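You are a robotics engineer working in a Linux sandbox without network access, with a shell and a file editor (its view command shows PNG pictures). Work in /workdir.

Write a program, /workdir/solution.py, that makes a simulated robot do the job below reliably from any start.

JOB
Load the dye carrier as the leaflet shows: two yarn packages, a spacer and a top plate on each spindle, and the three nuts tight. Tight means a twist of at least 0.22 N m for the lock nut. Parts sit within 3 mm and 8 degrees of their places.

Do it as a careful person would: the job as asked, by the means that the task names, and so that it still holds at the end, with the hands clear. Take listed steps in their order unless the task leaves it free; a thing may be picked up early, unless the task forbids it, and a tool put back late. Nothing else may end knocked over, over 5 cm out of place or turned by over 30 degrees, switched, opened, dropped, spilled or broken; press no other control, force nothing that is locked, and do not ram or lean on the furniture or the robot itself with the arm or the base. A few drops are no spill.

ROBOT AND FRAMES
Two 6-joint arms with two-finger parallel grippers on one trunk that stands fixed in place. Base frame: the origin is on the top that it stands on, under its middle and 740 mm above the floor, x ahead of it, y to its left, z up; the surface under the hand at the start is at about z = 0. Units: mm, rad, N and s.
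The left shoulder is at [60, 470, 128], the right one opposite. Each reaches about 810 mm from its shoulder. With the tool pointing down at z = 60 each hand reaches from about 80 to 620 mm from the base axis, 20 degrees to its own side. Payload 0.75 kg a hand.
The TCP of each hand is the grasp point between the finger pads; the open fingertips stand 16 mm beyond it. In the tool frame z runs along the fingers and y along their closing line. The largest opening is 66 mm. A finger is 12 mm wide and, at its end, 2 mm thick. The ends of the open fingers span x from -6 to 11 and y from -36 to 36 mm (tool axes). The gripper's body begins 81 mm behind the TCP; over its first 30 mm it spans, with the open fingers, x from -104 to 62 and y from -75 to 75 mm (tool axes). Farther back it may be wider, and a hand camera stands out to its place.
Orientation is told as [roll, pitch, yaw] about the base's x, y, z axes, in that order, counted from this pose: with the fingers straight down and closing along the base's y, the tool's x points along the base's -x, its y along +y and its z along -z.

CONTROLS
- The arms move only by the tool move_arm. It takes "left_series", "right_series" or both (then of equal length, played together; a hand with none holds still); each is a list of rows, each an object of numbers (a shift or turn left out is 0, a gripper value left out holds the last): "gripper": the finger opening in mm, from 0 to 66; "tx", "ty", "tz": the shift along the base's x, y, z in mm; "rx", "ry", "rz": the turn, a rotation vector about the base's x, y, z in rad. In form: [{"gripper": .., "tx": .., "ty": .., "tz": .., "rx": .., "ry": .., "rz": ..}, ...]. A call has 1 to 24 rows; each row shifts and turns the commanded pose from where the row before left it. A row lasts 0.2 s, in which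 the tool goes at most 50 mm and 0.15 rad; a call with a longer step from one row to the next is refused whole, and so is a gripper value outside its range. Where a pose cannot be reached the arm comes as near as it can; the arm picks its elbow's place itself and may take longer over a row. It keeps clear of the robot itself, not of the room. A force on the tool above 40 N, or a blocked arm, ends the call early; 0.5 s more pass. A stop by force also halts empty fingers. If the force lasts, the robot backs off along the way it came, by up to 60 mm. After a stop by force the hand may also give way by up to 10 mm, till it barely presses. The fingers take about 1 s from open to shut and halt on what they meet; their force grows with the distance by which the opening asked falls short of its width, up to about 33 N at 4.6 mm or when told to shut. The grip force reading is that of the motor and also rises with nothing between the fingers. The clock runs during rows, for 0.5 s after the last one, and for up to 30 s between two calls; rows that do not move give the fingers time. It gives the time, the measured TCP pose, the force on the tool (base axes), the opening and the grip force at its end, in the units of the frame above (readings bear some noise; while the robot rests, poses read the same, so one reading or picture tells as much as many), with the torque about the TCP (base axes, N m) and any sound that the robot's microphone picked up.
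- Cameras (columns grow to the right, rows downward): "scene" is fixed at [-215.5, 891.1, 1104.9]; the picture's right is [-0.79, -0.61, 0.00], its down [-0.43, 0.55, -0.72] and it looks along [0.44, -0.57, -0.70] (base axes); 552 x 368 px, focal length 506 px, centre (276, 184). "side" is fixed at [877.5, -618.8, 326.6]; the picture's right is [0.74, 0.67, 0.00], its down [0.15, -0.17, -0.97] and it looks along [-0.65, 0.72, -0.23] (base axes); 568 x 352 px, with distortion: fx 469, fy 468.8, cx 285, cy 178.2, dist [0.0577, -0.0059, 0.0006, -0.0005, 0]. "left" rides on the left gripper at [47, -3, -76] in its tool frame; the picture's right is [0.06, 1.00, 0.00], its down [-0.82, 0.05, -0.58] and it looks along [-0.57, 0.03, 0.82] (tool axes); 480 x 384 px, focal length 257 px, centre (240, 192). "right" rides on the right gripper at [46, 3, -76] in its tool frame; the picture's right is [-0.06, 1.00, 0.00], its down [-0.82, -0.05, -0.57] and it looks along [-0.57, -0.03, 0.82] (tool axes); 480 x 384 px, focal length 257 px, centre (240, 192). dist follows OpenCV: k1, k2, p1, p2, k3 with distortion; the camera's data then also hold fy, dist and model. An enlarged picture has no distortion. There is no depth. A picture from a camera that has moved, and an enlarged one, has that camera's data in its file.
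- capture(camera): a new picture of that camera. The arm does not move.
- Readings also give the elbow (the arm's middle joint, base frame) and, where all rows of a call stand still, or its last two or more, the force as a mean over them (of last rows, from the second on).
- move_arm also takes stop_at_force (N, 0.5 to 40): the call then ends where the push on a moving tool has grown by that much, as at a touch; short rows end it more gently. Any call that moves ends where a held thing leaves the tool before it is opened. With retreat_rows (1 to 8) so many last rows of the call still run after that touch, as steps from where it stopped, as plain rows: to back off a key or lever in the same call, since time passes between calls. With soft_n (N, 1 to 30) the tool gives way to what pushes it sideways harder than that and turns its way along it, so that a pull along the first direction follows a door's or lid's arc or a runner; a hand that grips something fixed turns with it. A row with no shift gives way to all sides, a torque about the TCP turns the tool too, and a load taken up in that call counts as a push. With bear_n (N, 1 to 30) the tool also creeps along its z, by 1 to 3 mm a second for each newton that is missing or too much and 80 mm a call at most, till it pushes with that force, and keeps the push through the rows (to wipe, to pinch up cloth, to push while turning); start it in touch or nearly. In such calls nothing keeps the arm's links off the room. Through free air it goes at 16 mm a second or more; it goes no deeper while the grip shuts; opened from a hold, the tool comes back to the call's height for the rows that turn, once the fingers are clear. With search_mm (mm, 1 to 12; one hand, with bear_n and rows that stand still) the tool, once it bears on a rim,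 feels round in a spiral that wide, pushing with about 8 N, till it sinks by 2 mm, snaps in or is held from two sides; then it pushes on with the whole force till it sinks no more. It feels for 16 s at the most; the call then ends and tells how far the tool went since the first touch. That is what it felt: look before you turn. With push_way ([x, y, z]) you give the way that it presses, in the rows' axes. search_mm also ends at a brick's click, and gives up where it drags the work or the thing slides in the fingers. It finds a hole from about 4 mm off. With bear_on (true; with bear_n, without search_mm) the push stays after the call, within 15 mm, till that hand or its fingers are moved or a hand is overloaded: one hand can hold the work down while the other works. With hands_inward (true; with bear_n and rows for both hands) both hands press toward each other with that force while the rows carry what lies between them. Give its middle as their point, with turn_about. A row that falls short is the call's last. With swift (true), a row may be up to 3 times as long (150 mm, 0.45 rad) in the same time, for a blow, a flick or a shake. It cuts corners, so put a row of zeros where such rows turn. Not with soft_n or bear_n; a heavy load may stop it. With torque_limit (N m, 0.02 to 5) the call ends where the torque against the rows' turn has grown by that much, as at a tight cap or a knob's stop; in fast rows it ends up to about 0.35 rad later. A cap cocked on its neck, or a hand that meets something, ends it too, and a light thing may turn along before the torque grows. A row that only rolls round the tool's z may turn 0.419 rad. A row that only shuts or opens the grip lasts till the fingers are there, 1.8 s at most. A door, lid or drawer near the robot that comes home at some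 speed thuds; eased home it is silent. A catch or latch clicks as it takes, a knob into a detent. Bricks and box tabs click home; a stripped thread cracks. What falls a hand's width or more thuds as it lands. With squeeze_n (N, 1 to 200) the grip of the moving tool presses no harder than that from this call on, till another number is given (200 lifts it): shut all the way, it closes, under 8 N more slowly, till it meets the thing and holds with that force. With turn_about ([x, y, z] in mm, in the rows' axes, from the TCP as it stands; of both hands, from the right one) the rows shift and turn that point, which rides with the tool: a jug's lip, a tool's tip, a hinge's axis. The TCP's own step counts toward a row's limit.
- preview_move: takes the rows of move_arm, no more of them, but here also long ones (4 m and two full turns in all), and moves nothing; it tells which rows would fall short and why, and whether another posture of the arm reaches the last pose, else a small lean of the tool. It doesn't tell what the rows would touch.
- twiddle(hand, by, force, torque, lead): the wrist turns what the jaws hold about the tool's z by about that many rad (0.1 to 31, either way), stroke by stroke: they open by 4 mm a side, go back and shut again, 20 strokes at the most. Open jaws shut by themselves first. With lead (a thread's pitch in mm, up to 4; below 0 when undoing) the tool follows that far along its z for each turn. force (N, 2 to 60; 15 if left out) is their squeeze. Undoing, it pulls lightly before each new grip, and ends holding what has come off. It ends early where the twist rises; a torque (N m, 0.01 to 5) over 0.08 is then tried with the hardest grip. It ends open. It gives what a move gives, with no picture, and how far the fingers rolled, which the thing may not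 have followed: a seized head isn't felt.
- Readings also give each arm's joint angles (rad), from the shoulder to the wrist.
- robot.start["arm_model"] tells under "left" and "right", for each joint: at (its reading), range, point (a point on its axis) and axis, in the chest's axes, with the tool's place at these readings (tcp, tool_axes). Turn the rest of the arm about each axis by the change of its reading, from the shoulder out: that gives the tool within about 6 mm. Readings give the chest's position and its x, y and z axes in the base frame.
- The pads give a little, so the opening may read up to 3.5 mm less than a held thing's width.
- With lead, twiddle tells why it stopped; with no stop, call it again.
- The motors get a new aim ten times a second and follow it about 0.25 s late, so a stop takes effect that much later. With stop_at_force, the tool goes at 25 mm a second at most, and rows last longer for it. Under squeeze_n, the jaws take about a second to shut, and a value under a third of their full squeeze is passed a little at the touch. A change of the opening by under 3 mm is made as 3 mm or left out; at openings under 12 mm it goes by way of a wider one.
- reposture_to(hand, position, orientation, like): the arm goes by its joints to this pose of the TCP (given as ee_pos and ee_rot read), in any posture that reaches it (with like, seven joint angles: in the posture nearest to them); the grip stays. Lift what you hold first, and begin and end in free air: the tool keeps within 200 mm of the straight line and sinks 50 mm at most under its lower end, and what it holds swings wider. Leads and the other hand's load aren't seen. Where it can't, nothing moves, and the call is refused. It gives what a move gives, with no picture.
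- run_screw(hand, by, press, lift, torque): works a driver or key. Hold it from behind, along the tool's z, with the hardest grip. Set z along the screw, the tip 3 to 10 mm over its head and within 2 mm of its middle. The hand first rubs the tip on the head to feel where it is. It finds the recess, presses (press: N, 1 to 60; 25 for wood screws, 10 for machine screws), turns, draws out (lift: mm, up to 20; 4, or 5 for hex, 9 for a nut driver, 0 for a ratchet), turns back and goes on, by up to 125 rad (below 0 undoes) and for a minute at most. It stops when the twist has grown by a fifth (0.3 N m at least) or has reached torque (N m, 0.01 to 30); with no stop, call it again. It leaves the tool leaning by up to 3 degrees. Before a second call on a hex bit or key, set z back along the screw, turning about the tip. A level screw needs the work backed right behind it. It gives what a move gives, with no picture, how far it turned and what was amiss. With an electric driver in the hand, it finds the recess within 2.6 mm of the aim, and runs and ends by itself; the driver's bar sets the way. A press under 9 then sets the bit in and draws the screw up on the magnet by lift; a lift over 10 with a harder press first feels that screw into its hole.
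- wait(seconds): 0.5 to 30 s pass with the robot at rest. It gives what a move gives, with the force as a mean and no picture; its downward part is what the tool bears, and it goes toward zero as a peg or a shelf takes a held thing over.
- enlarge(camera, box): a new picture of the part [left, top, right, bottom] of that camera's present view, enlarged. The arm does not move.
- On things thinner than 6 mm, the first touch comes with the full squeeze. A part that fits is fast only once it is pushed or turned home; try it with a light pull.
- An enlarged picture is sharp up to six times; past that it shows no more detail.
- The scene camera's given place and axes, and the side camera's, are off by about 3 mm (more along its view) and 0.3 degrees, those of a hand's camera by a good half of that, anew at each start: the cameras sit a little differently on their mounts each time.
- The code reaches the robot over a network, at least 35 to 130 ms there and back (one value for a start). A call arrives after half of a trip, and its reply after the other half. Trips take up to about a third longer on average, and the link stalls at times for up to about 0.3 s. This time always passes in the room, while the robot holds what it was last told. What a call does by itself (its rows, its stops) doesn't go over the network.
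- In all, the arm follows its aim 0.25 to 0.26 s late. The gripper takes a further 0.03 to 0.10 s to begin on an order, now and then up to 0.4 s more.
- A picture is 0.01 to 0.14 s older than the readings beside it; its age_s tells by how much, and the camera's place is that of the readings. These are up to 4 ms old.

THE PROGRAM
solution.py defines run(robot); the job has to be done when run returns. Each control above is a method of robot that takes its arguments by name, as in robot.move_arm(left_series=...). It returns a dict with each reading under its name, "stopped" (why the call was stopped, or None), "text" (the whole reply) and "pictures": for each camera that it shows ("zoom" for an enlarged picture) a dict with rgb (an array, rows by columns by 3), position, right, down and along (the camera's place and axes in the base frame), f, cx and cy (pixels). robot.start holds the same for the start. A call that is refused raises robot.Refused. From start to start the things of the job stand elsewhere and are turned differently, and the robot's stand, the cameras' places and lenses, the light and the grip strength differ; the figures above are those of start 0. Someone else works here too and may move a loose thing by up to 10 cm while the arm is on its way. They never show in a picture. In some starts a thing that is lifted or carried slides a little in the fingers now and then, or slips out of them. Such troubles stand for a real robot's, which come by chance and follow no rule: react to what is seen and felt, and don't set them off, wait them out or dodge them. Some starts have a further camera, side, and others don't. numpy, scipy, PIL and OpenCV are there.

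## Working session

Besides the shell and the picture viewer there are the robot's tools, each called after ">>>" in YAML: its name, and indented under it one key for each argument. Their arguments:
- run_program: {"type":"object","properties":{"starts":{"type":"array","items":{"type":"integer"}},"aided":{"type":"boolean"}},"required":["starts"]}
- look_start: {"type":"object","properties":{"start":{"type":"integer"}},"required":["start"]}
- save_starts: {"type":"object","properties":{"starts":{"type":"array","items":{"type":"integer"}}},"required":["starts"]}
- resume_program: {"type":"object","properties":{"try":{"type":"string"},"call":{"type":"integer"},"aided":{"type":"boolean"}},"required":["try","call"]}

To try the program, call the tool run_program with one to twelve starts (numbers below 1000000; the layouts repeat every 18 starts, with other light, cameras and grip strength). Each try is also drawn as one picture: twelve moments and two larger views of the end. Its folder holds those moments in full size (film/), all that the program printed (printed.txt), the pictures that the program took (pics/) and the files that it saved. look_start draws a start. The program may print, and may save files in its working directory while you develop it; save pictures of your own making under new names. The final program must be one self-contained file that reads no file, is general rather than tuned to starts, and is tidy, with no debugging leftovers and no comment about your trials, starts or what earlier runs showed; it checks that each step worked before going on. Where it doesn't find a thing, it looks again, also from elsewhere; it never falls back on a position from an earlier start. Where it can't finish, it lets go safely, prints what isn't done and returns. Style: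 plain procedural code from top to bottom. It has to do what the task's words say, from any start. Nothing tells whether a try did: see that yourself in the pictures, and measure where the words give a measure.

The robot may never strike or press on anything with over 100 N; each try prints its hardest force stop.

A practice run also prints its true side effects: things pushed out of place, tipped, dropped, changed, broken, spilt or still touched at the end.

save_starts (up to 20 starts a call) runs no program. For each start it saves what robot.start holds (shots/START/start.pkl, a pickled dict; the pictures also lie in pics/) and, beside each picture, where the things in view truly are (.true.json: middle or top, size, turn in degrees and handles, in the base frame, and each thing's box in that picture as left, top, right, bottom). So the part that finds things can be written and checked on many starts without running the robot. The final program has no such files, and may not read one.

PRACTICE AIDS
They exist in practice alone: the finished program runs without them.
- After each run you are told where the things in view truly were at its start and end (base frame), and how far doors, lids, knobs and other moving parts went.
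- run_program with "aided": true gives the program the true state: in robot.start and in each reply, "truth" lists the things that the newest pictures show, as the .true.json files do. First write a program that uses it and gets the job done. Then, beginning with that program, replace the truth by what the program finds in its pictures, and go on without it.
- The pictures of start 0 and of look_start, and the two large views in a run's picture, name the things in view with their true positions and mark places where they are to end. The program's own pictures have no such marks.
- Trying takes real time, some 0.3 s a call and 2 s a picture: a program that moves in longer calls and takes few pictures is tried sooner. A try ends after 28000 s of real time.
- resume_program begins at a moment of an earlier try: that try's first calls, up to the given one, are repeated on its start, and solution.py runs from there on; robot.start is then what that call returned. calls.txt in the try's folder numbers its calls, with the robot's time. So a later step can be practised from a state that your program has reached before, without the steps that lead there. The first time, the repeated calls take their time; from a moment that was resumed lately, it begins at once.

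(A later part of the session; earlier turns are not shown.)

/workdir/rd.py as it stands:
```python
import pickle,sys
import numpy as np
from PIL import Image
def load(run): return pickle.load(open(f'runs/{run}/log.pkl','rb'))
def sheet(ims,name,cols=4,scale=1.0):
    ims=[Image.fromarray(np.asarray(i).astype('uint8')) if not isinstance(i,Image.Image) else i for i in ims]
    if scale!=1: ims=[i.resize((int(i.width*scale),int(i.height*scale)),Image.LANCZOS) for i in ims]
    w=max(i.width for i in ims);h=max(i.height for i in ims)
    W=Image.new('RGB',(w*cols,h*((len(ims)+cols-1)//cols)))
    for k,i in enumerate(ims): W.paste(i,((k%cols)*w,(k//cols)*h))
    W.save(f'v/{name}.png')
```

```bash
cd /workdir; sed -n 1080,1600p final_solution.py
```

```text
def tip_through_bore(view, index):
    """Where the spindle's tip is seen through the bore of the held part, or None."""
    part = held_part(view['hand'])
    window = view['free'].copy()
    for depth in (1, HEIGHT[part['kind']] - 1):
        rim = circle(part['top'] - depth * part['axis'], part['axis'], BORE[part['kind']] - 0.3, 40)
        window *= cv2.fillConvexPoly(np.zeros_like(window), np.round(project(view, rim)).astype(np.int32), 1)
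    through = [only(view, window)]
    below = [part_shape(kind, z=top - SPINDLE_TIP) for kind, top in WORLD['stacks'][index].items()][-1:]
    expected = np.r_[WORLD['spindles'][index], SPINDLE_TIP]
    tip = fit_shape(through, joined([TIP] + below), expected, np.eye(3), [2, 2, 2, 0.005, 0.005, 0], 400)[0]
    rings = ([], [(0, 0, 0, 4), (0, 0, -1, 5)])
    _, _, quality, share = fit_shape(through, rings, tip, np.eye(3), [0.2, 0.2, 1, 0, 0, 0], 80)
    return tip if quality > 0.3 and share > 0.25 else None


def height_on_spindle(views, kind, index):
    """How high the top of such a part stands on the spindle, or None if none is seen there."""
    fits = [fit_part(views, kind, np.r_[WORLD['spindles'][index], height], UP, 0.7, 3, 0.02, 120)
            for height in np.arange(SEATED_TOP[kind], SPINDLE_TIP + HEIGHT[kind], 8)]
    fit = max(fits, key=lambda fit: fit['quality'])
    return fit['top'][2] if any(confirmed(view, fit, 0.25) for view in views) else None


# ---------------------------------------------------------------- looking round
# Poses for either hand: x, distance to its own side, z, heading toward the middle and tilt in degrees.

SURVEY = [(210, 320, 260, 0, -15), (290, 270, 290, -60, -35), (360, 390, 290, -60, -35),
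          (310, 90, 320, -75, -25), (160, 150, 320, -90, -35), (310, 290, 260, -135, -35)]
PARKED = (250, 470, 260, 0, 0)


def posture(hand, pose, shift=(0, 0)):
    x, y, z, heading, tilt = pose
    side = np.sign(ARM[hand]['shoulder'][1])
    axes = about_z(-side * np.radians(heading)) @ about_y(np.pi - np.radians(tilt))
    return inverse(hand, np.array([x + shift[0], side * (y + shift[1]), z], float), axes)


def park(robot, hand):
    goal = posture(hand, PARKED)
    return np.abs(true_joints(hand) - goal).max() < 0.15 or travel(robot, hand, goal)


def survey(robot):
    """Pictures of the table from each empty hand; every new survey is taken from other places."""
    shift = [(0, 0), (35, 25), (25, -30), (-10, 45)][WORLD['surveys'] % 4]
    WORLD['surveys'] += 1
    views = []
    for hand, other in (HANDS[::-1], HANDS):
        if not ARM[hand]['held'] and park(robot, other):
            if ARM[hand]['opening'] < 62:
                set_fingers(robot, hand, 66)
            for pose in SURVEY:
                if travel(robot, hand, posture(hand, pose, shift)):
                    views.append(look(robot, hand))
    return views


def first_survey(robot):
    for _ in range(4):
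        views = [look(robot, hand) for hand in HANDS] + survey(robot)
        seen = [sight_parts(view) for view in views]
        carrier = calibrate(views, seen)
        if carrier:
            set_carrier(*carrier)
            map_loose_parts(views, seen)
            map_table(views)
            return True
    return False


def survey_again(robot):
    """Find the carrier anew, and the loose parts too if both hands are free to look. Gives the pictures."""
    views = survey(robot)
    if views:
        middle, yaw, quality = find_carrier(views, WORLD['carrier'][1])
        if quality > 0.3:
            set_carrier(middle, yaw)
        if len({view['hand'] for view in views}) == 2:
            map_loose_parts(views, [sight_parts(view) for view in views])
    return views


# ---------------------------------------------------------------- moving a part

def holds(hand):
    held = ARM[hand]['held']
    return bool(held) and abs(ARM[hand]['opening'] - GRIP_WIDTH[held['kind']]) < 3


def let_go(robot, hand, kind, height):
    """Open the fingers and take the hand straight up to that height."""
    set_fingers(robot, hand, max(OPENING[kind], min(ARM[hand]['opening'] + 10, 66)))
    ARM[hand]['held'] = None
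    tcp = tool_pose(hand)[0]
    glide(robot, hand, np.r_[tcp[:2], max(height, tcp[2] + 15)])


def pick_up(robot, hand, part, grip, heading):
    """Take a loose part. Gives 'done', 'again' to try from another side, or 'gone' if it isn't there."""
    kind = part['kind']
    part.setdefault('shunned', []).append(heading)
    if not travel(robot, hand, inverse(hand, *pose_over_part(grip, part, heading, *BESIDE_PART))):
        return 'again'
    if ARM[hand]['opening'] < 62:
        set_fingers(robot, hand, 66)
    views = []
    for shifts, height, opening in (((2, 5), 27, None), ((1.5,), 0, OPENING[kind])):
        views.append(look(robot, hand))
        fit = fit_loose_part(views, part, shifts)
        if not confirmed(views[-1], fit, 0.3):
            glide(robot, hand, *pose_over_part(grip, part, heading, LIFT))
            return 'gone'
        part.update(fit)
        tcp, axes = pose_over_part(grip, part, heading, height)
        if posture_cost(hand, inverse(hand, tcp, axes)) == np.inf:
            return 'again'
        glide(robot, hand, tcp, axes, step=30 if height else 9, opening=opening)
    for _ in range(2):
        if 2.6 < norm(tool_pose(hand)[0] - tcp) < 9:
            glide(robot, hand, tcp + 18 * UP, axes)
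            glide(robot, hand, tcp, axes, step=9)
    if norm(tool_pose(hand)[0] - tcp) < 3.5:
        set_fingers(robot, hand, 0)
        ARM[hand]['held'] = dict(grip)
    if not holds(hand):
        let_go(robot, hand, kind, tcp[2] + LIFT)
        return 'again'
    WORLD['loose'] = [other for other in WORLD['loose'] if other is not part]
    glide(robot, hand, tcp + LIFT * UP, axes, step=20)
    if holds(hand) and measure_held(look(robot, hand)):
        return 'done'
    if holds(hand):
        glide(robot, hand, tcp, axes, step=12, free=False)
    let_go(robot, hand, kind, tcp[2] + LIFT)
    return 'gone'


def put_down(robot, hand):
    """Stand the held part on a bare spot of the table and let go."""
    grip, shoulder, cylinders = ARM[hand]['held'], ARM[hand]['shoulder'][:2], obstacles()
    kind, fingers = grip['kind'], finger_points(66)
    spots = sorted(WORLD['bare'], key=lambda spot: norm(spot - (250, 0.5 * shoulder[1])))
    for spot in [spot for spot in spots if gap(np.r_[spot, 0][None], cylinders) > 55]:
        for swerve in (0.3, -0.3, 0.8, -0.8):
            heading = np.arctan2(*(spot - shoulder)[::-1]) + swerve
            tcp, axes = pose_holding(grip, np.r_[spot, HEIGHT[kind] + 1], heading)
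            way = [inverse(hand, tcp + height * UP, axes) for height in (0, LIFT)]
            if all(posture_cost(hand, q) < 10 and clearance(hand, q, cylinders, fingers) > 3 for q in way):
                if travel(robot, hand, way[1]):
                    glide(robot, hand, tcp, axes, step=12, free=False)
                    let_go(robot, hand, kind, tcp[2] + LIFT)
                    WORLD['loose'].append({'kind': kind, 'top': np.r_[spot, HEIGHT[kind]], 'axis': UP})
                    return True
    return False


def line_up(robot, hand, index, heading):
    """From beside the spindle, bring the held part's bore over its tip. False if either isn't seen."""
    view, sides = look(robot, hand), None
    if not (holds(hand) and measure_held(view)):
        return False
    track_carrier(past_held_part(view))
    u, v = np.clip(project(view, held_part(hand)['top']), (90, 72), (390, 312)).astype(int).tolist()
    for attempt in range(6):
        sides = creep(robot, hand, *pose_over_spindle(ARM[hand]['held'], index, heading, HOVER), sides)
        view = look(robot, hand, [u - 90, v - 72, u + 90, v + 72])
        if not (holds(hand) and (measure_held(view, (1,)) or measure_held(view))):
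            return False
        tip = tip_through_bore(view, index)
        if tip is not None:
            middle, yaw = WORLD['carrier']
            set_carrier(middle + np.r_[tip[:2] - WORLD['spindles'][index], 0], yaw)
        if attempt and not WORLD['carrier_seen']:
            break
        part = held_part(hand)
        miss = norm(held_bottom(hand)[:2] - WORLD['spindles'][index])
        skew = norm(part['axis'][:2]) * HEIGHT[part['kind']]
        if miss < 0.8 + 0.15 * attempt and skew < 1 + 0.2 * attempt:
            break
    return WORLD['carrier_seen']


def thread_on(robot, hand, index):
    """Lower the held part over the spindle's tip, and draw back if it lands on the tip instead."""
    (tcp, axes), bottom = tool_pose(hand), held_bottom(hand)
    aim = np.r_[WORLD['spindles'][index], SPINDLE_TIP - (10 if ARM[hand]['held']['kind'] == 'nut' else 12)]
    glide(robot, hand, np.r_[tcp[:2], tcp[2] + aim[2] - bottom[2]], axes, step=5, free=False)
    if holds(hand) and measure_held(look(robot, hand)) and held_bottom(hand)[2] < SPINDLE_TIP - 5:
        return True
    glide(robot, hand, tcp + 5 * UP, axes)
    return False


def lower_and_release(robot, hand, height):
    part = held_part(hand)
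    tcp, axes = tool_pose(hand)
    way_down = part['top'][2] - height - 1
    if way_down > 2:
        glide(robot, hand, tcp - way_down * UP, axes, step=9, free=False)
    let_go(robot, hand, part['kind'], SPINDLE_TIP + 35)


def check_seated(robot, hand, kind, index):
    """Look down the spindle: is the part in its place? This also keeps track of the carrier."""
    view = look(robot, hand)
    WORLD['stacks'][index][kind] = SEATED_TOP[kind]
    track_carrier(view)
    seat = np.r_[WORLD['spindles'][index], SEATED_TOP[kind]]
    fit = fit_near([view], {'kind': kind, 'top': seat, 'axis': UP}, (1.5, 4))
    if confirmed(view, fit, 0.25) and abs(fit['top'][2] - seat[2]) < 6:
        return True
    del WORLD['stacks'][index][kind]
    views = survey_again(robot)
    height = height_on_spindle(views, kind, index)
    if height is None:
        return False
    WORLD['stacks'][index][kind] = SEATED_TOP[kind]
    return True


def place(robot, hand, index):
    """Put the held part on a spindle. False if it is lost, has to be gripped anew or isn't seated."""
    kind, shunned = ARM[hand]['held']['kind'], []
    WORLD['carrier_seen'] = False
    for attempt in range(7):
        cost, heading, height = plan_release(hand, ARM[hand]['held'], index, shunned)
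        if cost == np.inf or not holds(hand):
            break
        beside = pose_over_spindle(ARM[hand]['held'], index, heading, *BESIDE_SPINDLE)
        arrived = travel(robot, hand, inverse(hand, *beside))
        if arrived and line_up(robot, hand, index, heading) and thread_on(robot, hand, index):
            lower_and_release(robot, hand, height)
            return check_seated(robot, hand, kind, index)
        if attempt or not arrived:
            shunned.append(heading)
        if arrived and holds(hand) and (attempt % 2 or not WORLD['carrier_seen']):
            survey_again(robot)
            park(robot, HANDS[hand == 'left'])
    if not (holds(hand) and put_down(robot, hand)):
        set_fingers(robot, hand, 66)
        ARM[hand]['held'] = None
    return False


def load_part(robot, kind, index):
    for _ in range(7):
        cost, hand, part, grip, heading = plan_transfer(kind, index)
        outcome = 'gone'
        if hand and park(robot, HANDS[hand == 'left']):
            outcome = pick_up(robot, hand, part, grip, heading)
        if outcome == 'done' and place(robot, hand, index):
            return True
        if outcome != 'again':
            survey_again(robot)
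    return False


# ---------------------------------------------------------------- tightening the nuts
# Where the hand can stand upright over a nut, the wrist rolls right round. Farther out the hand has
# to lean; it then swings about the nut's axis in shorter strokes, so that the pads need not slip.

NUT_HOME = 175
FULL_ROLL = 2.9
PULL_STEP = 0.035
FREE_TWIST = 0.14
AIMED_TWIST = 0.36
LEAST_TWIST = 0.26


def turning_pose(plan, swing):
    """The joint vector with the nut's knurl between the pads and the hand swung round by `swing`, or None."""
    index, tilt, heading = plan['index'], plan['tilt'], plan['heading']
    if plan['span'] < FULL_ROLL:
        tilt, heading = np.arcsin(np.sin(tilt) / np.cos(swing)), heading + swing
    axes = about_z(heading) @ about_y(np.pi - tilt)
    knurl = np.r_[WORLD['spindles'][index], WORLD['stacks'][index]['nut'] - 5]
    q = inverse(plan['hand'], knurl - 6 * axes[:, 2], axes)
    return q if q is None or plan['span'] < FULL_ROLL else np.r_[q[:5], -swing]


def plan_turning(index):
    """The most upright way to turn a nut, or None."""
    cylinders, fingers = obstacles(), finger_points(OPENING['nut'])
    cylinders = cylinders[np.hypot(*(cylinders[:, :2] - WORLD['spindles'][index]).T) > 1]
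    best = (np.inf, None)
    for tilt in np.radians([0, 1.5, 3, *range(6, 38, 2)]):
        span = FULL_ROLL if tilt < 0.06 else np.arctan(0.33 / np.sin(tilt))
        for hand in HANDS:
            for heading in np.radians(np.arange(0, 360 if tilt else 1, 10)):
                plan = {'hand': hand, 'index': index, 'tilt': tilt, 'heading': heading, 'span': span}
                way = [turning_pose(plan, swing) for swing in np.linspace(-span, span, 9)]
                cost = 100 * tilt + 0.5 * max(posture_cost(hand, q) for q in way)
                if cost < best[0]:
                    cost += 200 * max(0.45 - min(elbow_bend(hand, q) for q in way), 0)
                if (cost < best[0] and np.abs(np.diff(way, axis=0)).max() < 1
                        and all(clearance(hand, q, cylinders, fingers) > 10 for q in way)):
                    best = (cost, plan)
    return best[1]


def measure_nut(view, index):
    """Find the carrier and how high the nut stands on its spindle. False if either isn't seen."""
    if not track_carrier(view):
        return False
    stack = WORLD['stacks'][index]
    top = np.r_[WORLD['spindles'][index], stack['nut']]
    fit = max((fit_part([view], 'nut', top, UP, 0.4, rise, 0.003) for rise in (1.5, 5)), key=lambda fit: fit['quality'])
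    if not confirmed(view, fit, 0.2):
        return False
    stack['nut'] = fit['top'][2]
    return True


def reach_nut(robot, plan):
    """Bring the open fingers down round the nut, swung back for a stroke."""
    hand = plan['hand']
    if not travel(robot, hand, raised(hand, turning_pose(plan, plan['span']), 245)):
        return False
    set_fingers(robot, hand, 66)
    for back, step in ((24, 30), (0, 9)):
        seen = measure_nut(look(robot, hand), plan['index'])
        q = turning_pose(plan, plan['span'])
        if not seen or q is None:
            return False
        tcp, axes = forward(hand, q)[:2]
        glide(robot, hand, tcp - back * axes[:, 2], axes, step)
    plan.update(trim=np.zeros(6), swing=plan['span'])
    return True


def roll_wrist(robot, plan, q, opening, **options):
    """Roll the tool to the last angle of q; given an opening, first set the fingers and ease the arm toward q.

    Rolling shakes the joints out of their friction, so the command makes up for the sag alone.
    """
    hand = plan['hand']
    arm, goal = ARM[hand], reading_for(hand, q)
    neutral, command, rows = command_for(hand, goal, np.zeros(6)), arm['command'], []
    if opening is not None:
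        command = np.r_[(neutral + plan['trim'])[:5], command[5]]
        rows = [{'gripper': opening}] + rows_between(forward(hand, arm['command']), forward(hand, command))
    angle = neutral[5] - command[5]
    count = int(abs(angle) / 0.41) + 1
    spin = forward(hand, command)[1][:, 2] * angle / count
    rows += [dict(zip(('rx', 'ry', 'rz'), spin.tolist()))] * count
    reply = take_readings(robot.move_arm(**{hand + '_series': rows}, **options))
    if opening and abs(angle) > 2:
        plan['trim'] = np.clip(plan['trim'] + 0.5 * (goal - arm['joints']), -DEAD_BAND, DEAD_BAND)
    return finish_move(robot, hand, reply, np.r_[command[:5], neutral[5]], np.zeros(6))


def stroke(robot, plan, swing, opening, **options):
    """Set the fingers and turn the hand about the nut as far as `swing`. False if it is stopped on the way."""
    hand = plan['hand']
    path = [turning_pose(plan, angle) for angle in joint_line(plan['swing'], swing, 0.12)]
    if any(q is None for q in path):
        return False
    if plan['span'] == FULL_ROLL:
        arrived = roll_wrist(robot, plan, path[-1], opening, **options)
        swing = -true_joints(hand)[5]
    else:
        arrived = follow(robot, hand, path, bool(opening), opening, **options)
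        closing = tool_pose(hand)[1][:, 1]
        swing = wrapped(np.arctan2(-closing[0], closing[1]) - plan['heading'])
    plan['swing'] = np.clip(swing, -plan['span'], plan['span'])
    return arrived


def nut_offset(plan):
    """How far the nut is from its place between the pads, along the tool's axes."""
    tcp, axes = tool_pose(plan['hand'])
    knurl = np.r_[WORLD['spindles'][plan['index']], WORLD['stacks'][plan['index']]['nut'] - 5]
    return (knurl - tcp) @ axes - (0, 0, 6)


def centre_on_nut(robot, plan):
    """Look at the nut and make sure that the open fingers stand round it."""
    if not measure_nut(look(robot, plan['hand']), plan['index']):
        return False
    for allowed in ((2.5, 3.5, 5), (3, 4, 5.5), (3.5, 5, 6)):
        q = turning_pose(plan, plan['swing'])
        if (np.abs(nut_offset(plan)) < allowed).all():
            return True
        if q is not None and norm(nut_offset(plan)) < 16:
            tcp, axes = forward(plan['hand'], q)[:2]
            glide(robot, plan['hand'], tcp - 14 * axes[:, 2], axes)
            glide(robot, plan['hand'], tcp, axes, step=7)
    return False


def twist(hand):
    """The torque that the hand puts on the nut: the mean of the reading about z and of the wrist roll's own."""
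    torque, along = ARM[hand]['torque'], tool_pose(hand)[1][:, 2]
    return (torque[2] + torque @ along / along[2]) / 2


def grips_nut(hand):
    return abs(ARM[hand]['opening'] - GRIP_WIDTH['nut']) < 2.5


def near_seat(index):
    return WORLD['stacks'][index]['nut'] < NUT_HOME + 3.5


def runs_freely(robot, plan):
    """Grip the nut and turn it by one stroke. False where it resists, as on meeting its seat.

    Near the seat the wrist rolls in short steps, so that the twist is felt before the pads slip.
    """
    step, limit = 2 * np.pi, 0.2
    if near_seat(plan['index']):
        step, limit = (0.3, 0.2) if plan['span'] == FULL_ROLL else (step, 0.12)
    for count, swing in enumerate(joint_line(plan['swing'], -plan['span'], step)):
        if not stroke(robot, plan, swing, None if count else 0, torque_limit=limit) or twist(plan['hand']) > FREE_TWIST:
            return False
    return True


def pull(robot, plan):
    """Grip the nut and turn it a little about its own axis, step by step. Gives the twists that it bore."""
    hand, twists = plan['hand'], []
    arm = ARM[hand]
    set_fingers(robot, hand, 0)
    while len(twists) < 8 and max(twists, default=0) < AIMED_TWIST and grips_nut(hand):
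        tcp, axes = forward(hand, arm['command'])[:2]
        command = inverse(hand, tcp, about_z(-PULL_STEP) @ axes, arm['command'])
        if command is None:
            break
        reply = take_readings(robot.move_arm(**{hand + '_series': [{'rz': -PULL_STEP}]}))
        if not finish_move(robot, hand, reply, command, np.zeros(6)):
            break
        twists.append(twist(hand))
        plan['swing'] -= PULL_STEP
    return twists


def pull_tight(robot, plan):
    """Turn a seated nut on till the pads slip. Gives 'tight', 'seated' or 'loose'.

    The pads bear the most on a flat of the knurl, so the pulls go on over several flats. Between
    pulls the fingers are centred anew, since slipping makes the nut walk in them.
    """
    twists = [0, 0]
    for swing in PULL_STEP * np.array([12, 4, -4, 10, 2, -6]):
        stroke(robot, plan, swing, OPENING['nut'])
        if not centre_on_nut(robot, plan):
            return 'seated'
        if not near_seat(plan['index']):
            return 'loose'
        twists = sorted(twists + pull(robot, plan))
        WORLD['twists'][plan['index']] = twists[-1]
        if twists[-1] >= AIMED_TWIST:
            return 'tight'
        if twists[-1] < FREE_TWIST:
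            return 'loose'
    return 'tight' if twists[-2] >= LEAST_TWIST else 'seated'


def screw_down(robot, plan, state):
    """Run the nut down stroke by stroke and pull it tight. Gives 'tight', 'seated' or 'loose'."""
    for _ in range(int(30 / plan['span']) + 4):
        if state == 'loose' and not centre_on_nut(robot, plan):
            break
        if state == 'seated' or not runs_freely(robot, plan):
            state = pull_tight(robot, plan)
            if state != 'loose':
                break
        stroke(robot, plan, plan['span'], OPENING['nut'])
    return state


def tighten(robot, index):
    state = 'loose'
    for _ in range(8):
        plan = plan_turning(index)
        if plan and park(robot, HANDS[plan['hand'] == 'left']) and reach_nut(robot, plan):
            state = screw_down(robot, plan, state)
            let_go(robot, plan['hand'], 'nut', SPINDLE_TIP + 40)
            if state == 'tight':
                return True
            if measure_nut(look(robot, plan['hand']), index):
                continue
        survey_again(robot)
    return False


# ---------------------------------------------------------------- the job

def do_job(robot):
    """Gives what is left undone, or None."""
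    if not first_survey(robot):
        return 'the carrier and its parts were not found'
    for kind in ORDER:
        for index in range(3):
            if not load_part(robot, kind, index):
                return f'{missing(kind)} {kind} and all that comes after it'
    loose = [index for index in range(3) if not tighten(robot, index)]
    return f'{len(loose)} of the nuts could not be tightened' if loose else None


def run(robot):
    WORLD.update(stacks=[{}, {}, {}], loose=[], clutter=[], bare=[], rims=np.zeros((0, 4)),
                 spindles=None, carrier_seen=False, surveys=0, twists=[0, 0, 0])
    for hand in HANDS:
        set_up_arm(robot.start, hand)
    undone = do_job(robot)
    for hand in HANDS:
        park(robot, hand)
    if undone:
        print('Not done:', undone)
    else:
        print('The carrier is loaded. The nuts are tight at {:.2f}, {:.2f} and {:.2f} N m.'.format(*WORLD['twists']))
```

```bash
cd /workdir; sed -n '/^299 /,/^383 /p' runs/024_start86/notes.txt | cut -c1-230 | head -60; echo ......; sed -n '/^519 /,/^590 /p' runs/024_start86/notes.txt | cut -c1-230 | head -70; ls runs/024_start86 runs/024_start86/film | head -40
```

```text
299 458   carrier [-0.33  0.19  0.  ] 0.16 0.50
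299 458   fit polyester [228.49 -21.93 145.56] [-0.01  0.02  1.  ] 0.55 1.00
299 458 LOAD plate 0 2.87 right [ 468.02 -175.15   19.21] 30.00 1.18
304 472    flat 0.73 0.73 [ 0.01 -0.    1.  ]
304 472   fit plate [ 468.04 -174.09   16.92] [0. 0. 1.] 0.73 1.00
307 475    flat 0.69 0.69 [0.   0.01 1.  ]
307 475   fit plate [ 467.68 -174.73   17.9 ] [0. 0. 1.] 0.69 1.00
308 478   at [-0.56  1.12 -0.23]
309 479   width 22.80
310 481 STOP right stopped in row 7 (right hand): the held thing left the tool; the commanded pose is now the measured one []
313 484  pick gone
351 521 again [283.12   1.36   0.  ] -0.64 0.48
351 521    flat 0.59 0.60 [ 0.04 -0.11  0.99]
351 521   seen nut 6 [ 304.7  -256.77   21.38] [ 0. -0.  1.] 0.59
351 521    flat 0.46 0.49 [-0.19  0.06  0.98]
351 521   seen nut 5 [ 243.12 -203.64   17.44] [-0. -0.  1.] 0.46
351 521    flat 0.53 0.54 [0.02 0.01 1.  ]
351 521   seen nut 4 [ 222.52 -431.66   15.72] [-0.  0.  1.] 0.53
351 521    flat 0.65 0.65 [0.02 0.01 1.  ]
351 521   seen plate 3 [ 468.75 -254.79   19.21] [0. 0. 1.] 0.65
351 521    flat 0.62 0.62 [ 0.02 -0.    1.  ]
351 521   seen plate 3 [ 469.72 -334.73   19.25] [0. 0. 1.] 0.62
351 521    flat 0.64 0.64 [0.   0.01 1.  ]
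351 521   seen plate 2 [ 467.42 -176.02   19.17] [0. 0. 1.] 0.64
351 521 LOAD plate 0 2.88 right [ 467.42 -176.02   19.17] 30.00 1.18
355 557    flat 0.76 0.76 [0.   0.01 1.  ]
355 557   fit plate [ 467.56 -175.52   16.28] [0. 0. 1.] 0.76 1.00
358 560    flat 0.73 0.73 [-0.    0.01  1.  ]
358 560   fit plate [ 467.44 -175.99   17.5 ] [-0.  0.  1.] 0.73 1.00
359 563   at [ 0.74  0.18 -0.14]
360 564   width 22.80
363 567   fit plate [ 467.15 -175.44  103.45] [0.   0.02 1.  ] 0.67 1.00
363 567  pick done
363 567  release 0.70 1.19 159
366 570   fit plate [307.59 -88.81 224.99] [ 0.02 -0.    1.  ] 0.66 1.00
366 570   carrier [-0.05  0.05  0.  ] 0.08 0.50
367 574   creep [-0.87  0.4  -3.44 -4.25 -0.34  1.1 ] [1.38 0.03 1.11]
369 575   fit plate [331.17 -33.94 202.37] [-0.01  0.    1.  ] 0.63 1.00
369 575   tip [ 0.   -0.1  -0.95] 0.53 0.99
369 575   miss [ 1.84 -0.49  8.37] 0.71
370 577   creep [-2.25 -1.2   1.43  0.87 -2.43  0.94] [ 0.91 -0.52  0.3 ]
372 578   fit plate [330.92 -34.43 201.35] [-0.   -0.01  1.  ] 0.62 1.00
372 578   tip [ 0.09  0.01 -0.69] 0.52 1.00
372 578   miss [ 1.37 -0.91  7.35] 0.41
373 581   creep [ 2.93  1.2  -3.74 -2.03  7.21  3.07] [-1.31  0.31  0.13]
375 582   fit plate [328.72 -33.57 203.25] [0.01 0.01 1.  ] 0.64 1.00
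375 582   tip [ 0.05 -0.2  -0.54] 0.53 1.00
375 582   miss [-1.09 -0.06  9.25] 0.83
376 584   entry [-0.16 -1.35  0.12] [0.4 0.6 2. ]
378 585   fit plate [330.03 -35.17 181.27] [0.02 0.01 1.  ] 0.68 1.00
378 585   entry [ 0.12 -1.72 -0.73]
379 587   low [-0.49  1.26  2.02] [0.7 3.6 3.4] 22.80
383 592   carrier [0.17 0.22 0.  ] 0.09 0.52
......
519 805   carrier [-0.15 -1.14  0.  ] -0.16 0.54
519 805   fit nut [290.18  59.55 183.8 ] [-0.01  0.06  1.  ] 0.65 1.00
519 805 LOAD nut 2 6.72 right [ 243.12 -203.64   17.44] 30.00 1.57
519 805 travel right 2 30.87
524 814    flat 0.50 0.61 [ 0.02 -0.22  0.97]
524 814   fit nut [ 242.27 -202.62   11.4 ] [ 0.02 -0.22  0.97] 0.61 1.00
527 818    flat 0.44 0.52 [ 0.06 -0.23  0.97]
527 818   fit nut [ 242.39 -202.18   10.76] [ 0.06 -0.23  0.97] 0.52 1.00
528 820   at [2.17 0.94 3.1 ]
530 822   at [1.64 0.3  3.09]
532 825   at [2.12 0.71 3.45]
534 828  pick again
534 828 LOAD nut 2 18.91 right [ 242.39 -202.18   10.76] 30.00 0.00
538 836    flat 0.64 0.70 [-0.2  -0.24  0.95]
538 836   fit nut [ 247.4  -202.56    9.54] [-0.2  -0.24  0.95] 0.70 0.97
538 836  pick again
538 836 LOAD nut 2 16.86 right [ 247.4  -202.56    9.54] 30.00 4.06
541 842    flat 0.59 0.62 [-0.06 -0.07  1.  ]
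541 842   fit nut [ 246.57 -203.58   13.76] [-0. -0.  1.] 0.59 1.00
544 845    flat 0.55 0.56 [0.01 0.03 1.  ]
544 845   fit nut [ 246.44 -203.66   14.96] [0. 0. 1.] 0.55 1.00
545 848   at [-0.78 -1.49  3.58]
547 850   at [ 0.21 -0.11  3.89]
549 852   at [3.12 0.75 1.5 ]
551 855  pick again
551 855 LOAD nut 2 20.73 right [ 246.44 -203.66   14.96] 30.00 2.09
551 855 travel right 1 56.60
555 863    flat 0.65 0.69 [ 0.12 -0.17  0.98]
555 863   fit nut [ 246.08 -202.16    9.87] [ 0. -0.  1.] 0.65 1.00
558 866    flat 0.56 0.56 [0.04 0.01 1.  ]
558 866   fit nut [ 246.6  -203.     13.51] [-0. -0.  1.] 0.56 1.00
559 868   at [2.27 0.12 0.35]
560 874   width 36.00
562 876  pick again
562 876 LOAD nut 2 40.06 right [ 246.6  -203.     13.51] 30.00 2.62
566 883    flat 0.60 0.66 [ 0.19 -0.11  0.98]
566 883   fit nut [ 244.49 -199.88   12.4 ] [ 0.19 -0.11  0.98] 0.66 1.00
569 886    flat 0.56 0.59 [ 0.21 -0.07  0.98]
569 886   fit nut [ 244.38 -199.77   13.75] [0. 0. 1.] 0.56 1.00
570 888   at [-0.02  0.27  1.25]
571 889   width 29.00
574 892   fit nut [ 245.86 -199.01  100.71] [-0.01 -0.    1.  ] 0.63 1.00
574 892  pick done
574 892  release 0.70 1.38 184
577 896   fit nut [219.87 -78.47 228.62] [-0.03 -0.02  1.  ] 0.59 1.00
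577 896   carrier [0.19 0.15 0.  ] -0.44 0.53
578 900   creep [-3.88  5.33  0.31  4.82  9.44  1.35] [ 0.36 -1.47 -3.42]
580 902   fit nut [229.89 -22.29 200.09] [0.04 0.01 1.  ] 0.67 1.00
580 902   tip [-0.6  -0.36 -3.34] 0.68 0.83
580 902   miss [-0.18 -1.1   5.1 ] 2.46
581 904   creep [ 0.92  1.23 -1.15 -5.01 -0.19  4.58] [ 0.47  0.17 -0.21]
583 905   fit nut [229.78 -20.7  203.59] [-0. -0.  1.] 0.68 1.00
583 905   tip [ 0.02  0.2  -1.04] 0.61 0.88
583 905   miss [0.34 0.51 8.59] 0.15
584 908   entry [ 0.47  0.29 -0.08] [0.3 0.6 3. ]
586 909   fit nut [230.25 -20.49 184.84] [0.07 0.1  0.99] 0.57 1.00
586 909   entry [-0.22 -0.82 -0.04]
590 912   carrier [0.32 0.16 0.  ] -0.02 0.54
runs/024_start86:
calls.txt
film
film.png
log.pkl
notes.txt
pics
printed.txt
solution.py
states.pkl

runs/024_start86/film:
00_0s.png
01_35s.png
02_99s.png
03_170s.png
04_243s.png
05_336s.png
06_467s.png
07_649s.png
08_855s.png
09_1056s.png
10_1237s.png
11_1441s.png
```

```bash
cd /workdir; sed -n '296,318p' runs/024_start86/calls.txt | cut -c1-200; cat runs/024_start86/printed.txt | tail; ls runs/024_start86/pics | wc -l; ls runs/024_start86/pics | grep png | awk -F_ '$1>=295 && $1<=360' | tr '\n' ' '; cat dv.py | head -40
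```

```text
296 455.5 s move_arm
297 457.1 s move_arm
298 458.2 s wait
299 458.2 s capture
300 467.2 s reposture_to
301 469.6 s reposture_to
302 471.0 s move_arm
303 472.1 s wait
304 472.1 s capture
305 474.2 s move_arm
306 475.3 s wait
307 475.3 s capture
308 478.1 s move_arm
309 479.0 s move_arm
310 481.4 s move_arm
311 482.1 s reposture_to
312 483.3 s move_arm
313 484.2 s move_arm
314 485.4 s move_arm
315 487.5 s reposture_to
316 488.5 s wait
317 488.6 s capture
318 490.1 s reposture_to
The carrier is loaded. The nuts are tight at 0.40, 0.34 and 0.41 N m.
cpu 481
402
295_zoom.png 298_left.png 303_left.png 307_left.png 310_left.png 315_left.png 319_left.png 322_zoom.png 326_zoom.png 329_zoom.png 332_left.png 337_left.png 343_right.png 346_right.png 356_right.png 359_right.png import pickle,time,sys,glob
import numpy as np
from rd import load,sheet
src=''.join(open(f'/workdir/src/{f}').read() for f in sorted(__import__('os').listdir('/workdir/src')) if f.startswith('p'))
note=lambda *a:print(*a) if VERB else None
VERB=0
exec(compile(src,'all','exec'),globals())
np.set_printoptions(suppress=True,linewidth=200,precision=2)
NAMES={'cotton':'cotton','spacer':'spacer','polyester':'polyester','plate':'top plate','nut':'nut'}
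SURV=['011_start18']+[f'012_start{s}' for s in (19,20,21,22,23,25,26,28)]
SURV2=[f'013_start{s}' for s in (20,21,22,28)]
def replay(run,cal=None,only=None):
    L=load(run);st=L[0][2];views=[]
    for h in HANDS:
        set_up_arm(st,h)
        if cal: ARM[h].update(cal[h])
    WORLD.update(stacks=[{},{},{}],loose=[],spindles=None,clutter=[],bare=[],rims=np.zeros((0,4)),surveys=0)
    truth=st.get('truth')
    for i,(n,k,r) in enumerate(L):
        if 'left_joint angles' in r: take_readings(r)
        truth=r.get('truth',truth)
        if only is not None and i not in only: continue
        for c,p in r.get('pictures',{}).items():
            h=k.get('camera',c)
            if h in HANDS:
                v=make_view(h,p);v['call']=i;v['truth']=truth;v['opening']=ARM[h]['opening'];views.append(v)
    return views
def alltruth(views):
    d={}
    for v in views:
        for t in v['truth'] or []: d[(t['name'],tuple(t['centre']))]=t
    return list(d.values())
def tops(T,kind): return np.array([np.array(t['centre'])+[0,0,HEIGHT[kind]/2] for t in T if NAMES[kind] in t['name']])
def overlay(v,shape,place,frame,im=None,s=1,col=(0,255,0)):
    if im is None: im=cv2.resize(v['rgb'],None,fx=s,fy=s,interpolation=cv2.INTER_CUBIC).clip(0,255).astype(np.uint8)
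    P,_=outline(shape,(v['eye']-place)@frame)
    for u in (project(v,P@frame.T+place)+.5)*s-.5:
        if abs(u).max()<5000: cv2.circle(im,tuple(int(x) for x in np.round(u*16)),12,col,-1,cv2.LINE_AA,4)
    return im
def crop(im,u,h):
```

```bash
cd /workdir; export PYTHONPATH=$PYTHONPATH:/workdir; cat rd.py; cat > t_86.py <<'E'
from rd import load
import numpy as np, cv2
L=load('024_start86')
ims=[]
for i in (524,527,538,541,544,555,558,566,569):
    n,k,r=L[i]
    for c,p in r.get('pictures',{}).items():
        im=np.array(p['rgb']).astype(np.uint8).copy(); cv2.putText(im,str(i),(5,20),0,0.6,(255,0,0),2); ims.append(im)
print(len(ims))
rows=[np.hstack(ims[i:i+3]) for i in range(0,9,3)]
cv2.imwrite('v/s86.png',np.vstack(rows)[...,::-1])
E
python3 t_86.py
```

```text
import pickle,sys
import numpy as np
from PIL import Image
def load(run): return pickle.load(open(f'runs/{run}/log.pkl','rb'))
def sheet(ims,name,cols=4,scale=1.0):
    ims=[Image.fromarray(np.asarray(i).astype('uint8')) if not isinstance(i,Image.Image) else i for i in ims]
    if scale!=1: ims=[i.resize((int(i.width*scale),int(i.height*scale)),Image.LANCZOS) for i in ims]
    w=max(i.width for i in ims);h=max(i.height for i in ims)
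    W=Image.new('RGB',(w*cols,h*((len(ims)+cols-1)//cols)))
    for k,i in enumerate(ims): W.paste(i,((k%cols)*w,(k//cols)*h))
    W.save(f'v/{name}.png')
9
```

View /workdir/runs/024_start86/film.png

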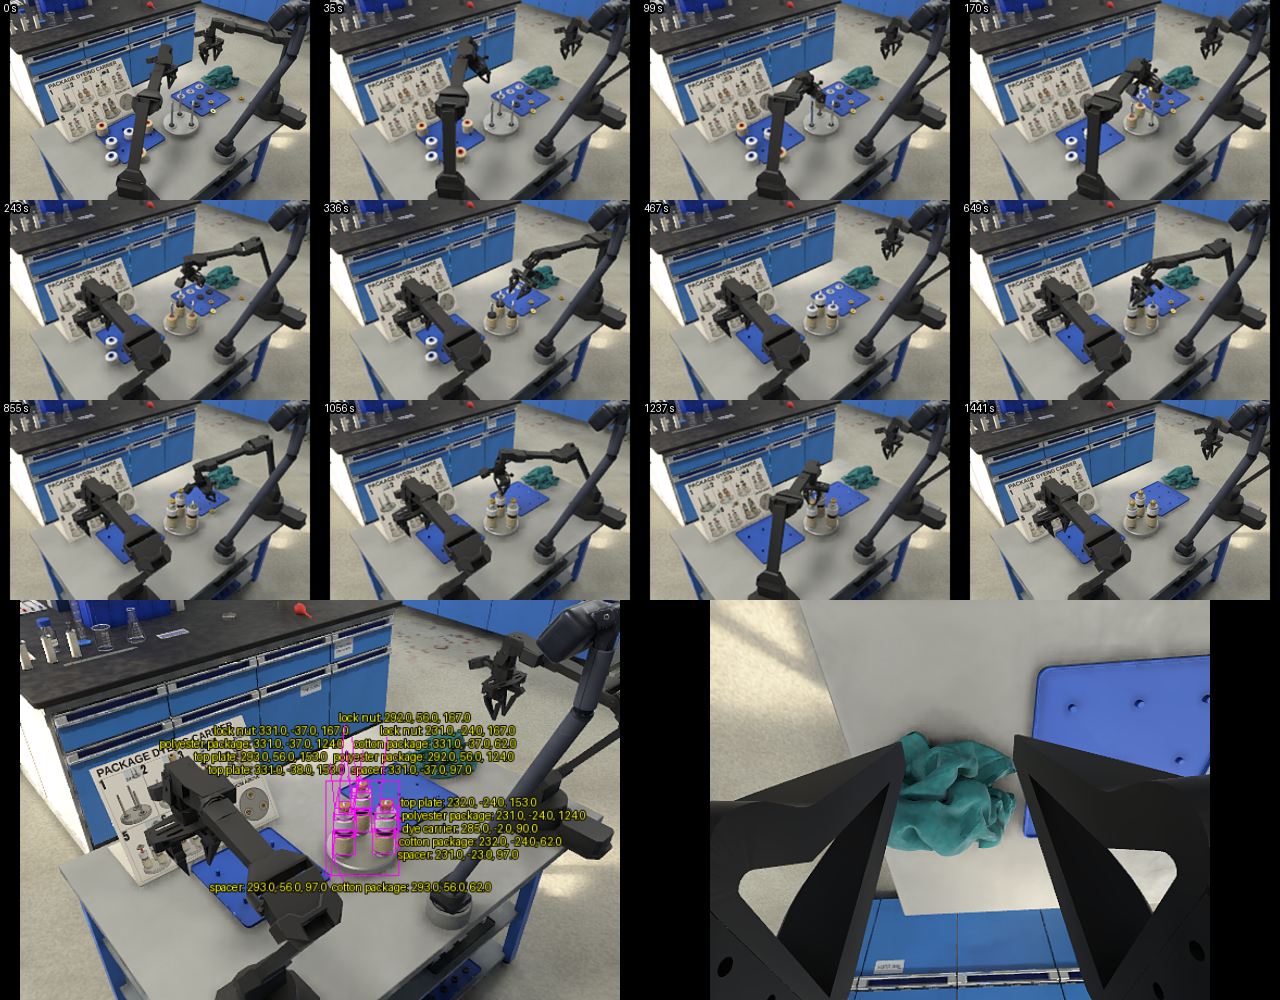

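View /workdir/v/s86.png

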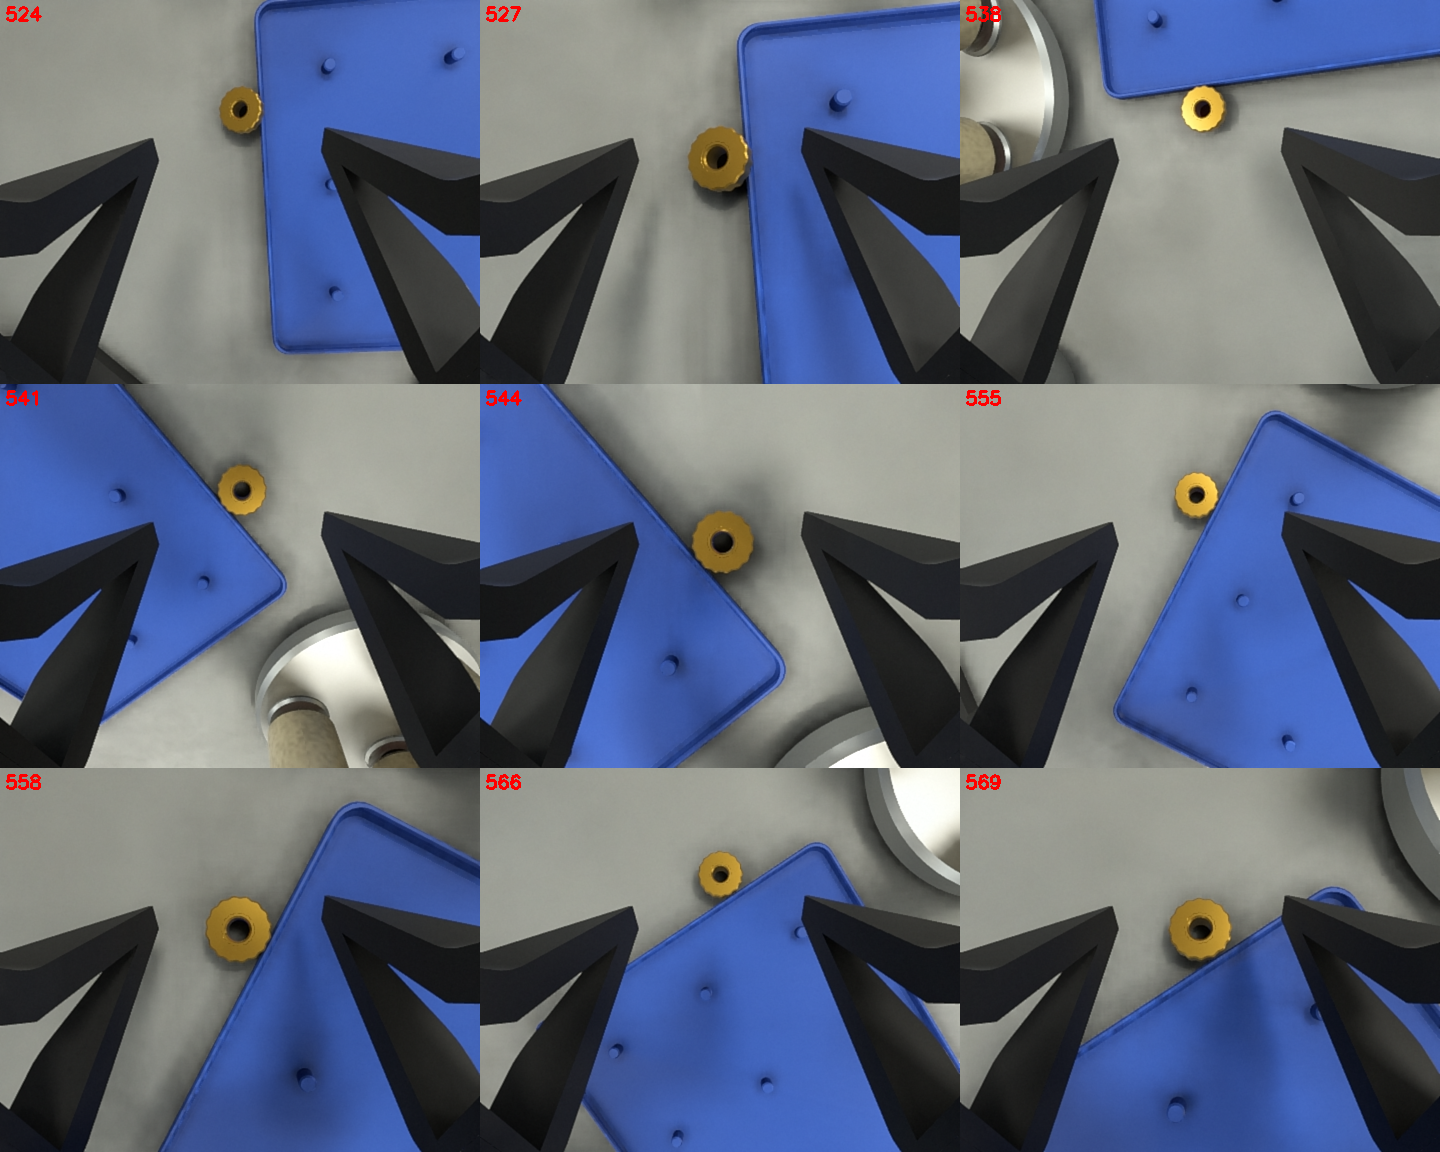

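```bash
cd /workdir; export PYTHONPATH=$PYTHONPATH:/workdir; cat slips.py; python3 - <<'E'
from rd import load
L=load('024_start86')
for i in (309,310,311):
    n,k,r=L[i]; print(i,n,str(k)[:900]); print(r['text'][:900]); print()
E
sed -n '/^196 /,/^242 /p' runs/024_start72/notes.txt | cut -c1-200 | head -30; echo; sed -n '/^180 /,/^258 /p' runs/024_start80/notes.txt | cut -c1-200 | head -70
```

```text
import pickle,sys,numpy as np
np.set_printoptions(suppress=True,precision=1,linewidth=200)
for run in sys.argv[1:]:
    try: S=pickle.load(open(f'runs/{run}/states.pkl','rb'))
    except Exception: continue
    last={};out=[]
    for c in sorted(S):
        a,w=S[c]
        for h in a:
            held=a[h]['held']
            if held and last.get(h) is not None:
                d=held['top']-last[h][0]['top'];ang=np.degrees(np.arccos(min(held['axis']@last[h][0]['axis'],1)))
                if np.linalg.norm(d)>(3.5 if last[h][1]==1 else 2) or ang>(7 if last[h][1]==1 else 4): out.append(f"{c}:{held['kind'][:3]}#{last[h][1]} {d} {ang:.0f}")
            last[h]=(held,(last[h][1]+1 if last.get(h) else 1)) if held else None
    print(run,out)
309 move_arm {'right_series': [{'gripper': 0}]}
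t: 479.0
left_ee_pos: [255.6, 463.0, 259.9]
left_ee_rot: [-0.035, -0.04, -0.05]
left_ft_force: [1.8, 0.3, 1.2]
left_mean force: [2.08, -0.39, 0.9]
left_ft_torque: [0.01, -0.1, -0.02]
left_gripper_width: 66.1
left_grip_force: 0.0
left_joint angles: [-0.002, -0.559, 0.0, 1.977, 0.037, 1.686, -0.049]
left_elbow: [-49.0, 469.9, 414.2]
right_ee_pos: [467.5, -185.1, 28.4]
right_ee_rot: [0.007, 0.527, -1.943]
right_ft_force: [1.0, -1.1, 5.5]
right_mean force: [1.53, 0.02, 3.64]
right_ft_torque: [0.04, 0.24, 0.11]
right_gripper_width: 22.8
right_grip_force: 26.5
right_joint angles: [0.478, 0.414, 0.0, 1.792, 0.609, 0.609, 1.974]
right_elbow: [214.9, -389.1, 379.1]
right joints allow a turn about the tool's z of: [1.047, -5.061]
chest position: [0.1, 0.0, 127.9]
chest axes: [[1.0, 0.0, 0.0001], [0.0, 1.0, 0.0], [-0.0001, 0.0, 1.0]]

310 move_arm {'right_series': [{'tx': 5.6646869655872365, 'ty': 3.7021225915442244, 'tz': 39.54940590528872, 'rx': 0.02140031975106827, 'ry': -0.040371070582068014, 'rz': 0.0034767720385727816}, {'tx': -0.8199847242573242, 'ty': -0.6260671864370408, 'tz': 17.005160697577395, 'rx': -0.0005341931325613802, 'ry': 0.00014860424205863989, 'rz': -0.0003099564231069555}, {'tx': -0.8231331857179498, 'ty': -0.6221049970256729, 'tz': 17.012764731686957, 'rx': -0.0005018504941733664, 'ry': 0.0001207697284500151, 'rz': -0.0002868738965670976}, {'tx': -0.8276892596222183, 'ty': -0.6197605669111113, 'tz': 17.01862750551831, 'rx': -0.00047620713832013657, 'ry': 9.569827162762933e-05, 'rz': -0.000263809814862209}, {'tx': -0.5827004078731193, 'ty': -0.4332722083952092, 'tz': 11.915604373750227, 'rx': -0.00032155758586209564, 'ry': 5.3152369726648076e-05, 'rz': -0.00017126363895798006}, {'tx': -0.250659323503271, 'ty'
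t: 481.4
left_ee_pos: [255.1, 462.9, 259.9]
left_ee_rot: [-0.035, -0.04, -0.05]
left_ft_force: [0.7, 0.3, 0.4]
left_ft_torque: [-0.02, -0.02, -0.01]
left_gripper_width: 66.1
left_grip_force: 0.0
left_joint angles: [-0.002, -0.559, 0.0, 1.977, 0.037, 1.686, -0.049]
left_elbow: [-49.0, 469.9, 414.2]
right_ee_pos: [466.1, -185.7, 113.5]
right_ee_rot: [0.007, 0.522, -1.943]
right_ft_force: [-1.6, -0.7, -0.4]
right_ft_torque: [0.05, -0.07, -0.08]
right_gripper_width: 0.0
right_grip_force: 19.8
right_joint angles: [0.48, 0.274, 0.0, 1.688, 0.459, 0.822, 2.168]
right_elbow: [183.1, -406.0, 400.9]
right joints allow a turn about the tool's z of: [0.873, -5.236]
chest position: [0.1, 0.0, 127.9]
chest axes: [[1.0, 0.0, 0.0], [0.0, 1.0, 0.0], [0.0, 0.0, 1.0]]
stopped in row 7 (right hand): the held thing left the tool; the commanded pose is now the measured one

311 reposture_to {'hand': 'right', 'position': [468.41805390116514, -185.40611324025554, 126.65113954683179], 'orientation': [0.027181962594567288, 0.5433159738249276, -1.9355356862070128], 'like': [0.4785074243100372, 0.2508161408542534, 0.0, 1.6815475894285474, 0.45713676257082636, 0.8222397048992282, 2.1730458288909684]}
t: 482.1
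left_ee_pos: [255.1, 462.9, 259.9]
left_ee_rot: [-0.035, -0.04, -0.05]
left_ft_force: [0.4, 0.1, 0.2]
left_ft_torque: [-0.03, -0.04, -0.05]
left_gripper_width: 66.1
left_grip_force: 0.2
left_joint angles: [-0.002, -0.559, 0.0, 1.977, 0.037, 1.686, -0.049]
left_elbow: [-49.0, 469.9, 414.2]
right_ee_pos: [466.4, -186.1, 113.5]
right_ee_rot: [0.007, 0.522, -1.941]
right_ft_force: [-0.3, -0.2, -1.1]
right_ft_torque: [-0.01, -0.09, 0.0]
right_gripper_width: 0.0
right_grip_force: 20.4
right_joint angles: [0.478, 0.274, 0.0, 1.688, 0.459, 0.822, 2.166]
right_elbow: [183.1, -406.0, 400.9]
chest position: [0.1, 0.0, 127.9]
chest axes: [[1.0, 0.0, 0.0], [0.0, 1.0, 0.0], [0.0, 0.0, 1.0]]

196 300   carrier [0.43 0.19 0.  ] 0.24 0.45
196 300   fit spacer [294.72  93.2  103.27] [-0.01 -0.01  1.  ] 0.39 0.99
196 300 LOAD spacer 2 7.00 right [ 301.03 -294.79   15.54] 30.00 4.06
201 312    flat 0.54 0.55 [ 0.07 -0.    1.  ]
201 312   fit spacer [ 300.78 -295.04   15.79] [0. 0. 1.] 0.54 1.00
204 316    flat 0.27 0.28 [ 0.06 -0.    1.  ]
204 316   fit spacer [ 300.75 -294.99   15.76] [0. 0. 1.] 0.27 0.00
205 317  pick gone
242 352 again [330.89  47.78   0.  ] 0.14 0.51

180 273   carrier [-0.23  0.24  0.  ] -0.12 0.48
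180 273   fit spacer [231.33  40.46 103.33] [ 0.1  -0.03  0.99] 0.67 1.00
180 273 LOAD spacer 2 8.86 right [ 312.82 -238.59   14.89] 30.00 2.36
185 284    flat 0.56 0.56 [ 0.07 -0.    1.  ]
185 284   fit spacer [ 313.   -238.55   14.94] [ 0. -0.  1.] 0.56 1.00
188 287    flat 0.52 0.53 [ 0.07 -0.    1.  ]
188 287   fit spacer [ 312.83 -237.77   13.71] [ 0. -0.  1.] 0.52 1.00
189 290   at [-0.32  0.18  5.62]
191 292   at [ 1.49 -0.32  5.46]
193 294   at [ 0.8  -0.31  5.86]
195 297  pick again
195 297 LOAD spacer 2 10.88 right [ 312.83 -237.77   13.71] 30.00 0.00
198 304    flat 0.57 0.58 [0.03 0.04 1.  ]
198 304   fit spacer [ 313.98 -236.93   14.5 ] [-0.  0.  1.] 0.57 1.00
201 308    flat 0.54 0.55 [0.06 0.01 1.  ]
201 308   fit spacer [ 314.23 -237.08   14.14] [0. 0. 1.] 0.54 1.00
202 310   at [-0.59 -0.14 -1.03]
203 311   width 44.70
206 314   fit spacer [ 316.7  -237.55  104.01] [-0.02 -0.02  1.  ] 0.62 1.00
206 314  pick done
206 314  release 3.20 1.34 111
209 320   fit spacer [ 219.69 -118.42  224.5 ] [0.01 0.01 1.  ] 0.67 1.00
209 320   carrier [-0.51  1.64  0.  ] 0.24 0.50
210 324   creep [  1.47   7.02  14.7   -0.71 -14.23 -11.75] [-0.41 -0.19 -7.5 ]
212 325   fit spacer [233.74 -59.11 191.63] [0.02 0.05 1.  ] 0.57 1.00
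212 325   tip [ 0.55 -0.75  1.41] 0.65 1.00
212 325   miss [-0.24 -0.16  1.64] 2.99
213 327   entry [ 0.92 -1.07 -1.66] [-0.5 -0.3  1.8]
215 328   fit spacer [234.23 -60.16 175.68] [-0.03  0.04  1.  ] 0.70 1.00
215 328   entry [ 0.7  -1.15 -2.31]
216 331   low [-2.17  1.79  1.25] [-0.9  2.5  3.2] 44.40
220 336   carrier [-0.54  0.52  0.  ] 0.03 0.49
220 336   fit spacer [233.64 -57.62 109.92] [ 0.01 -0.09  1.  ] 0.63 1.00
258 374 again [260.73  -8.69   0.  ] 0.01 0.42
```

>>> save_starts:
  starts: [86,72,80]

```text
shots/86: start.pkl, pics/000_scene.true.json, pics/000_right.true.json, pics/000_left.true.json, pics/000_side.true.json
shots/72: start.pkl, pics/000_scene.true.json, pics/000_right.true.json, pics/000_left.true.json, pics/000_side.true.json
shots/80: start.pkl, pics/000_scene.true.json, pics/000_right.true.json, pics/000_left.true.json, pics/000_side.true.json
```

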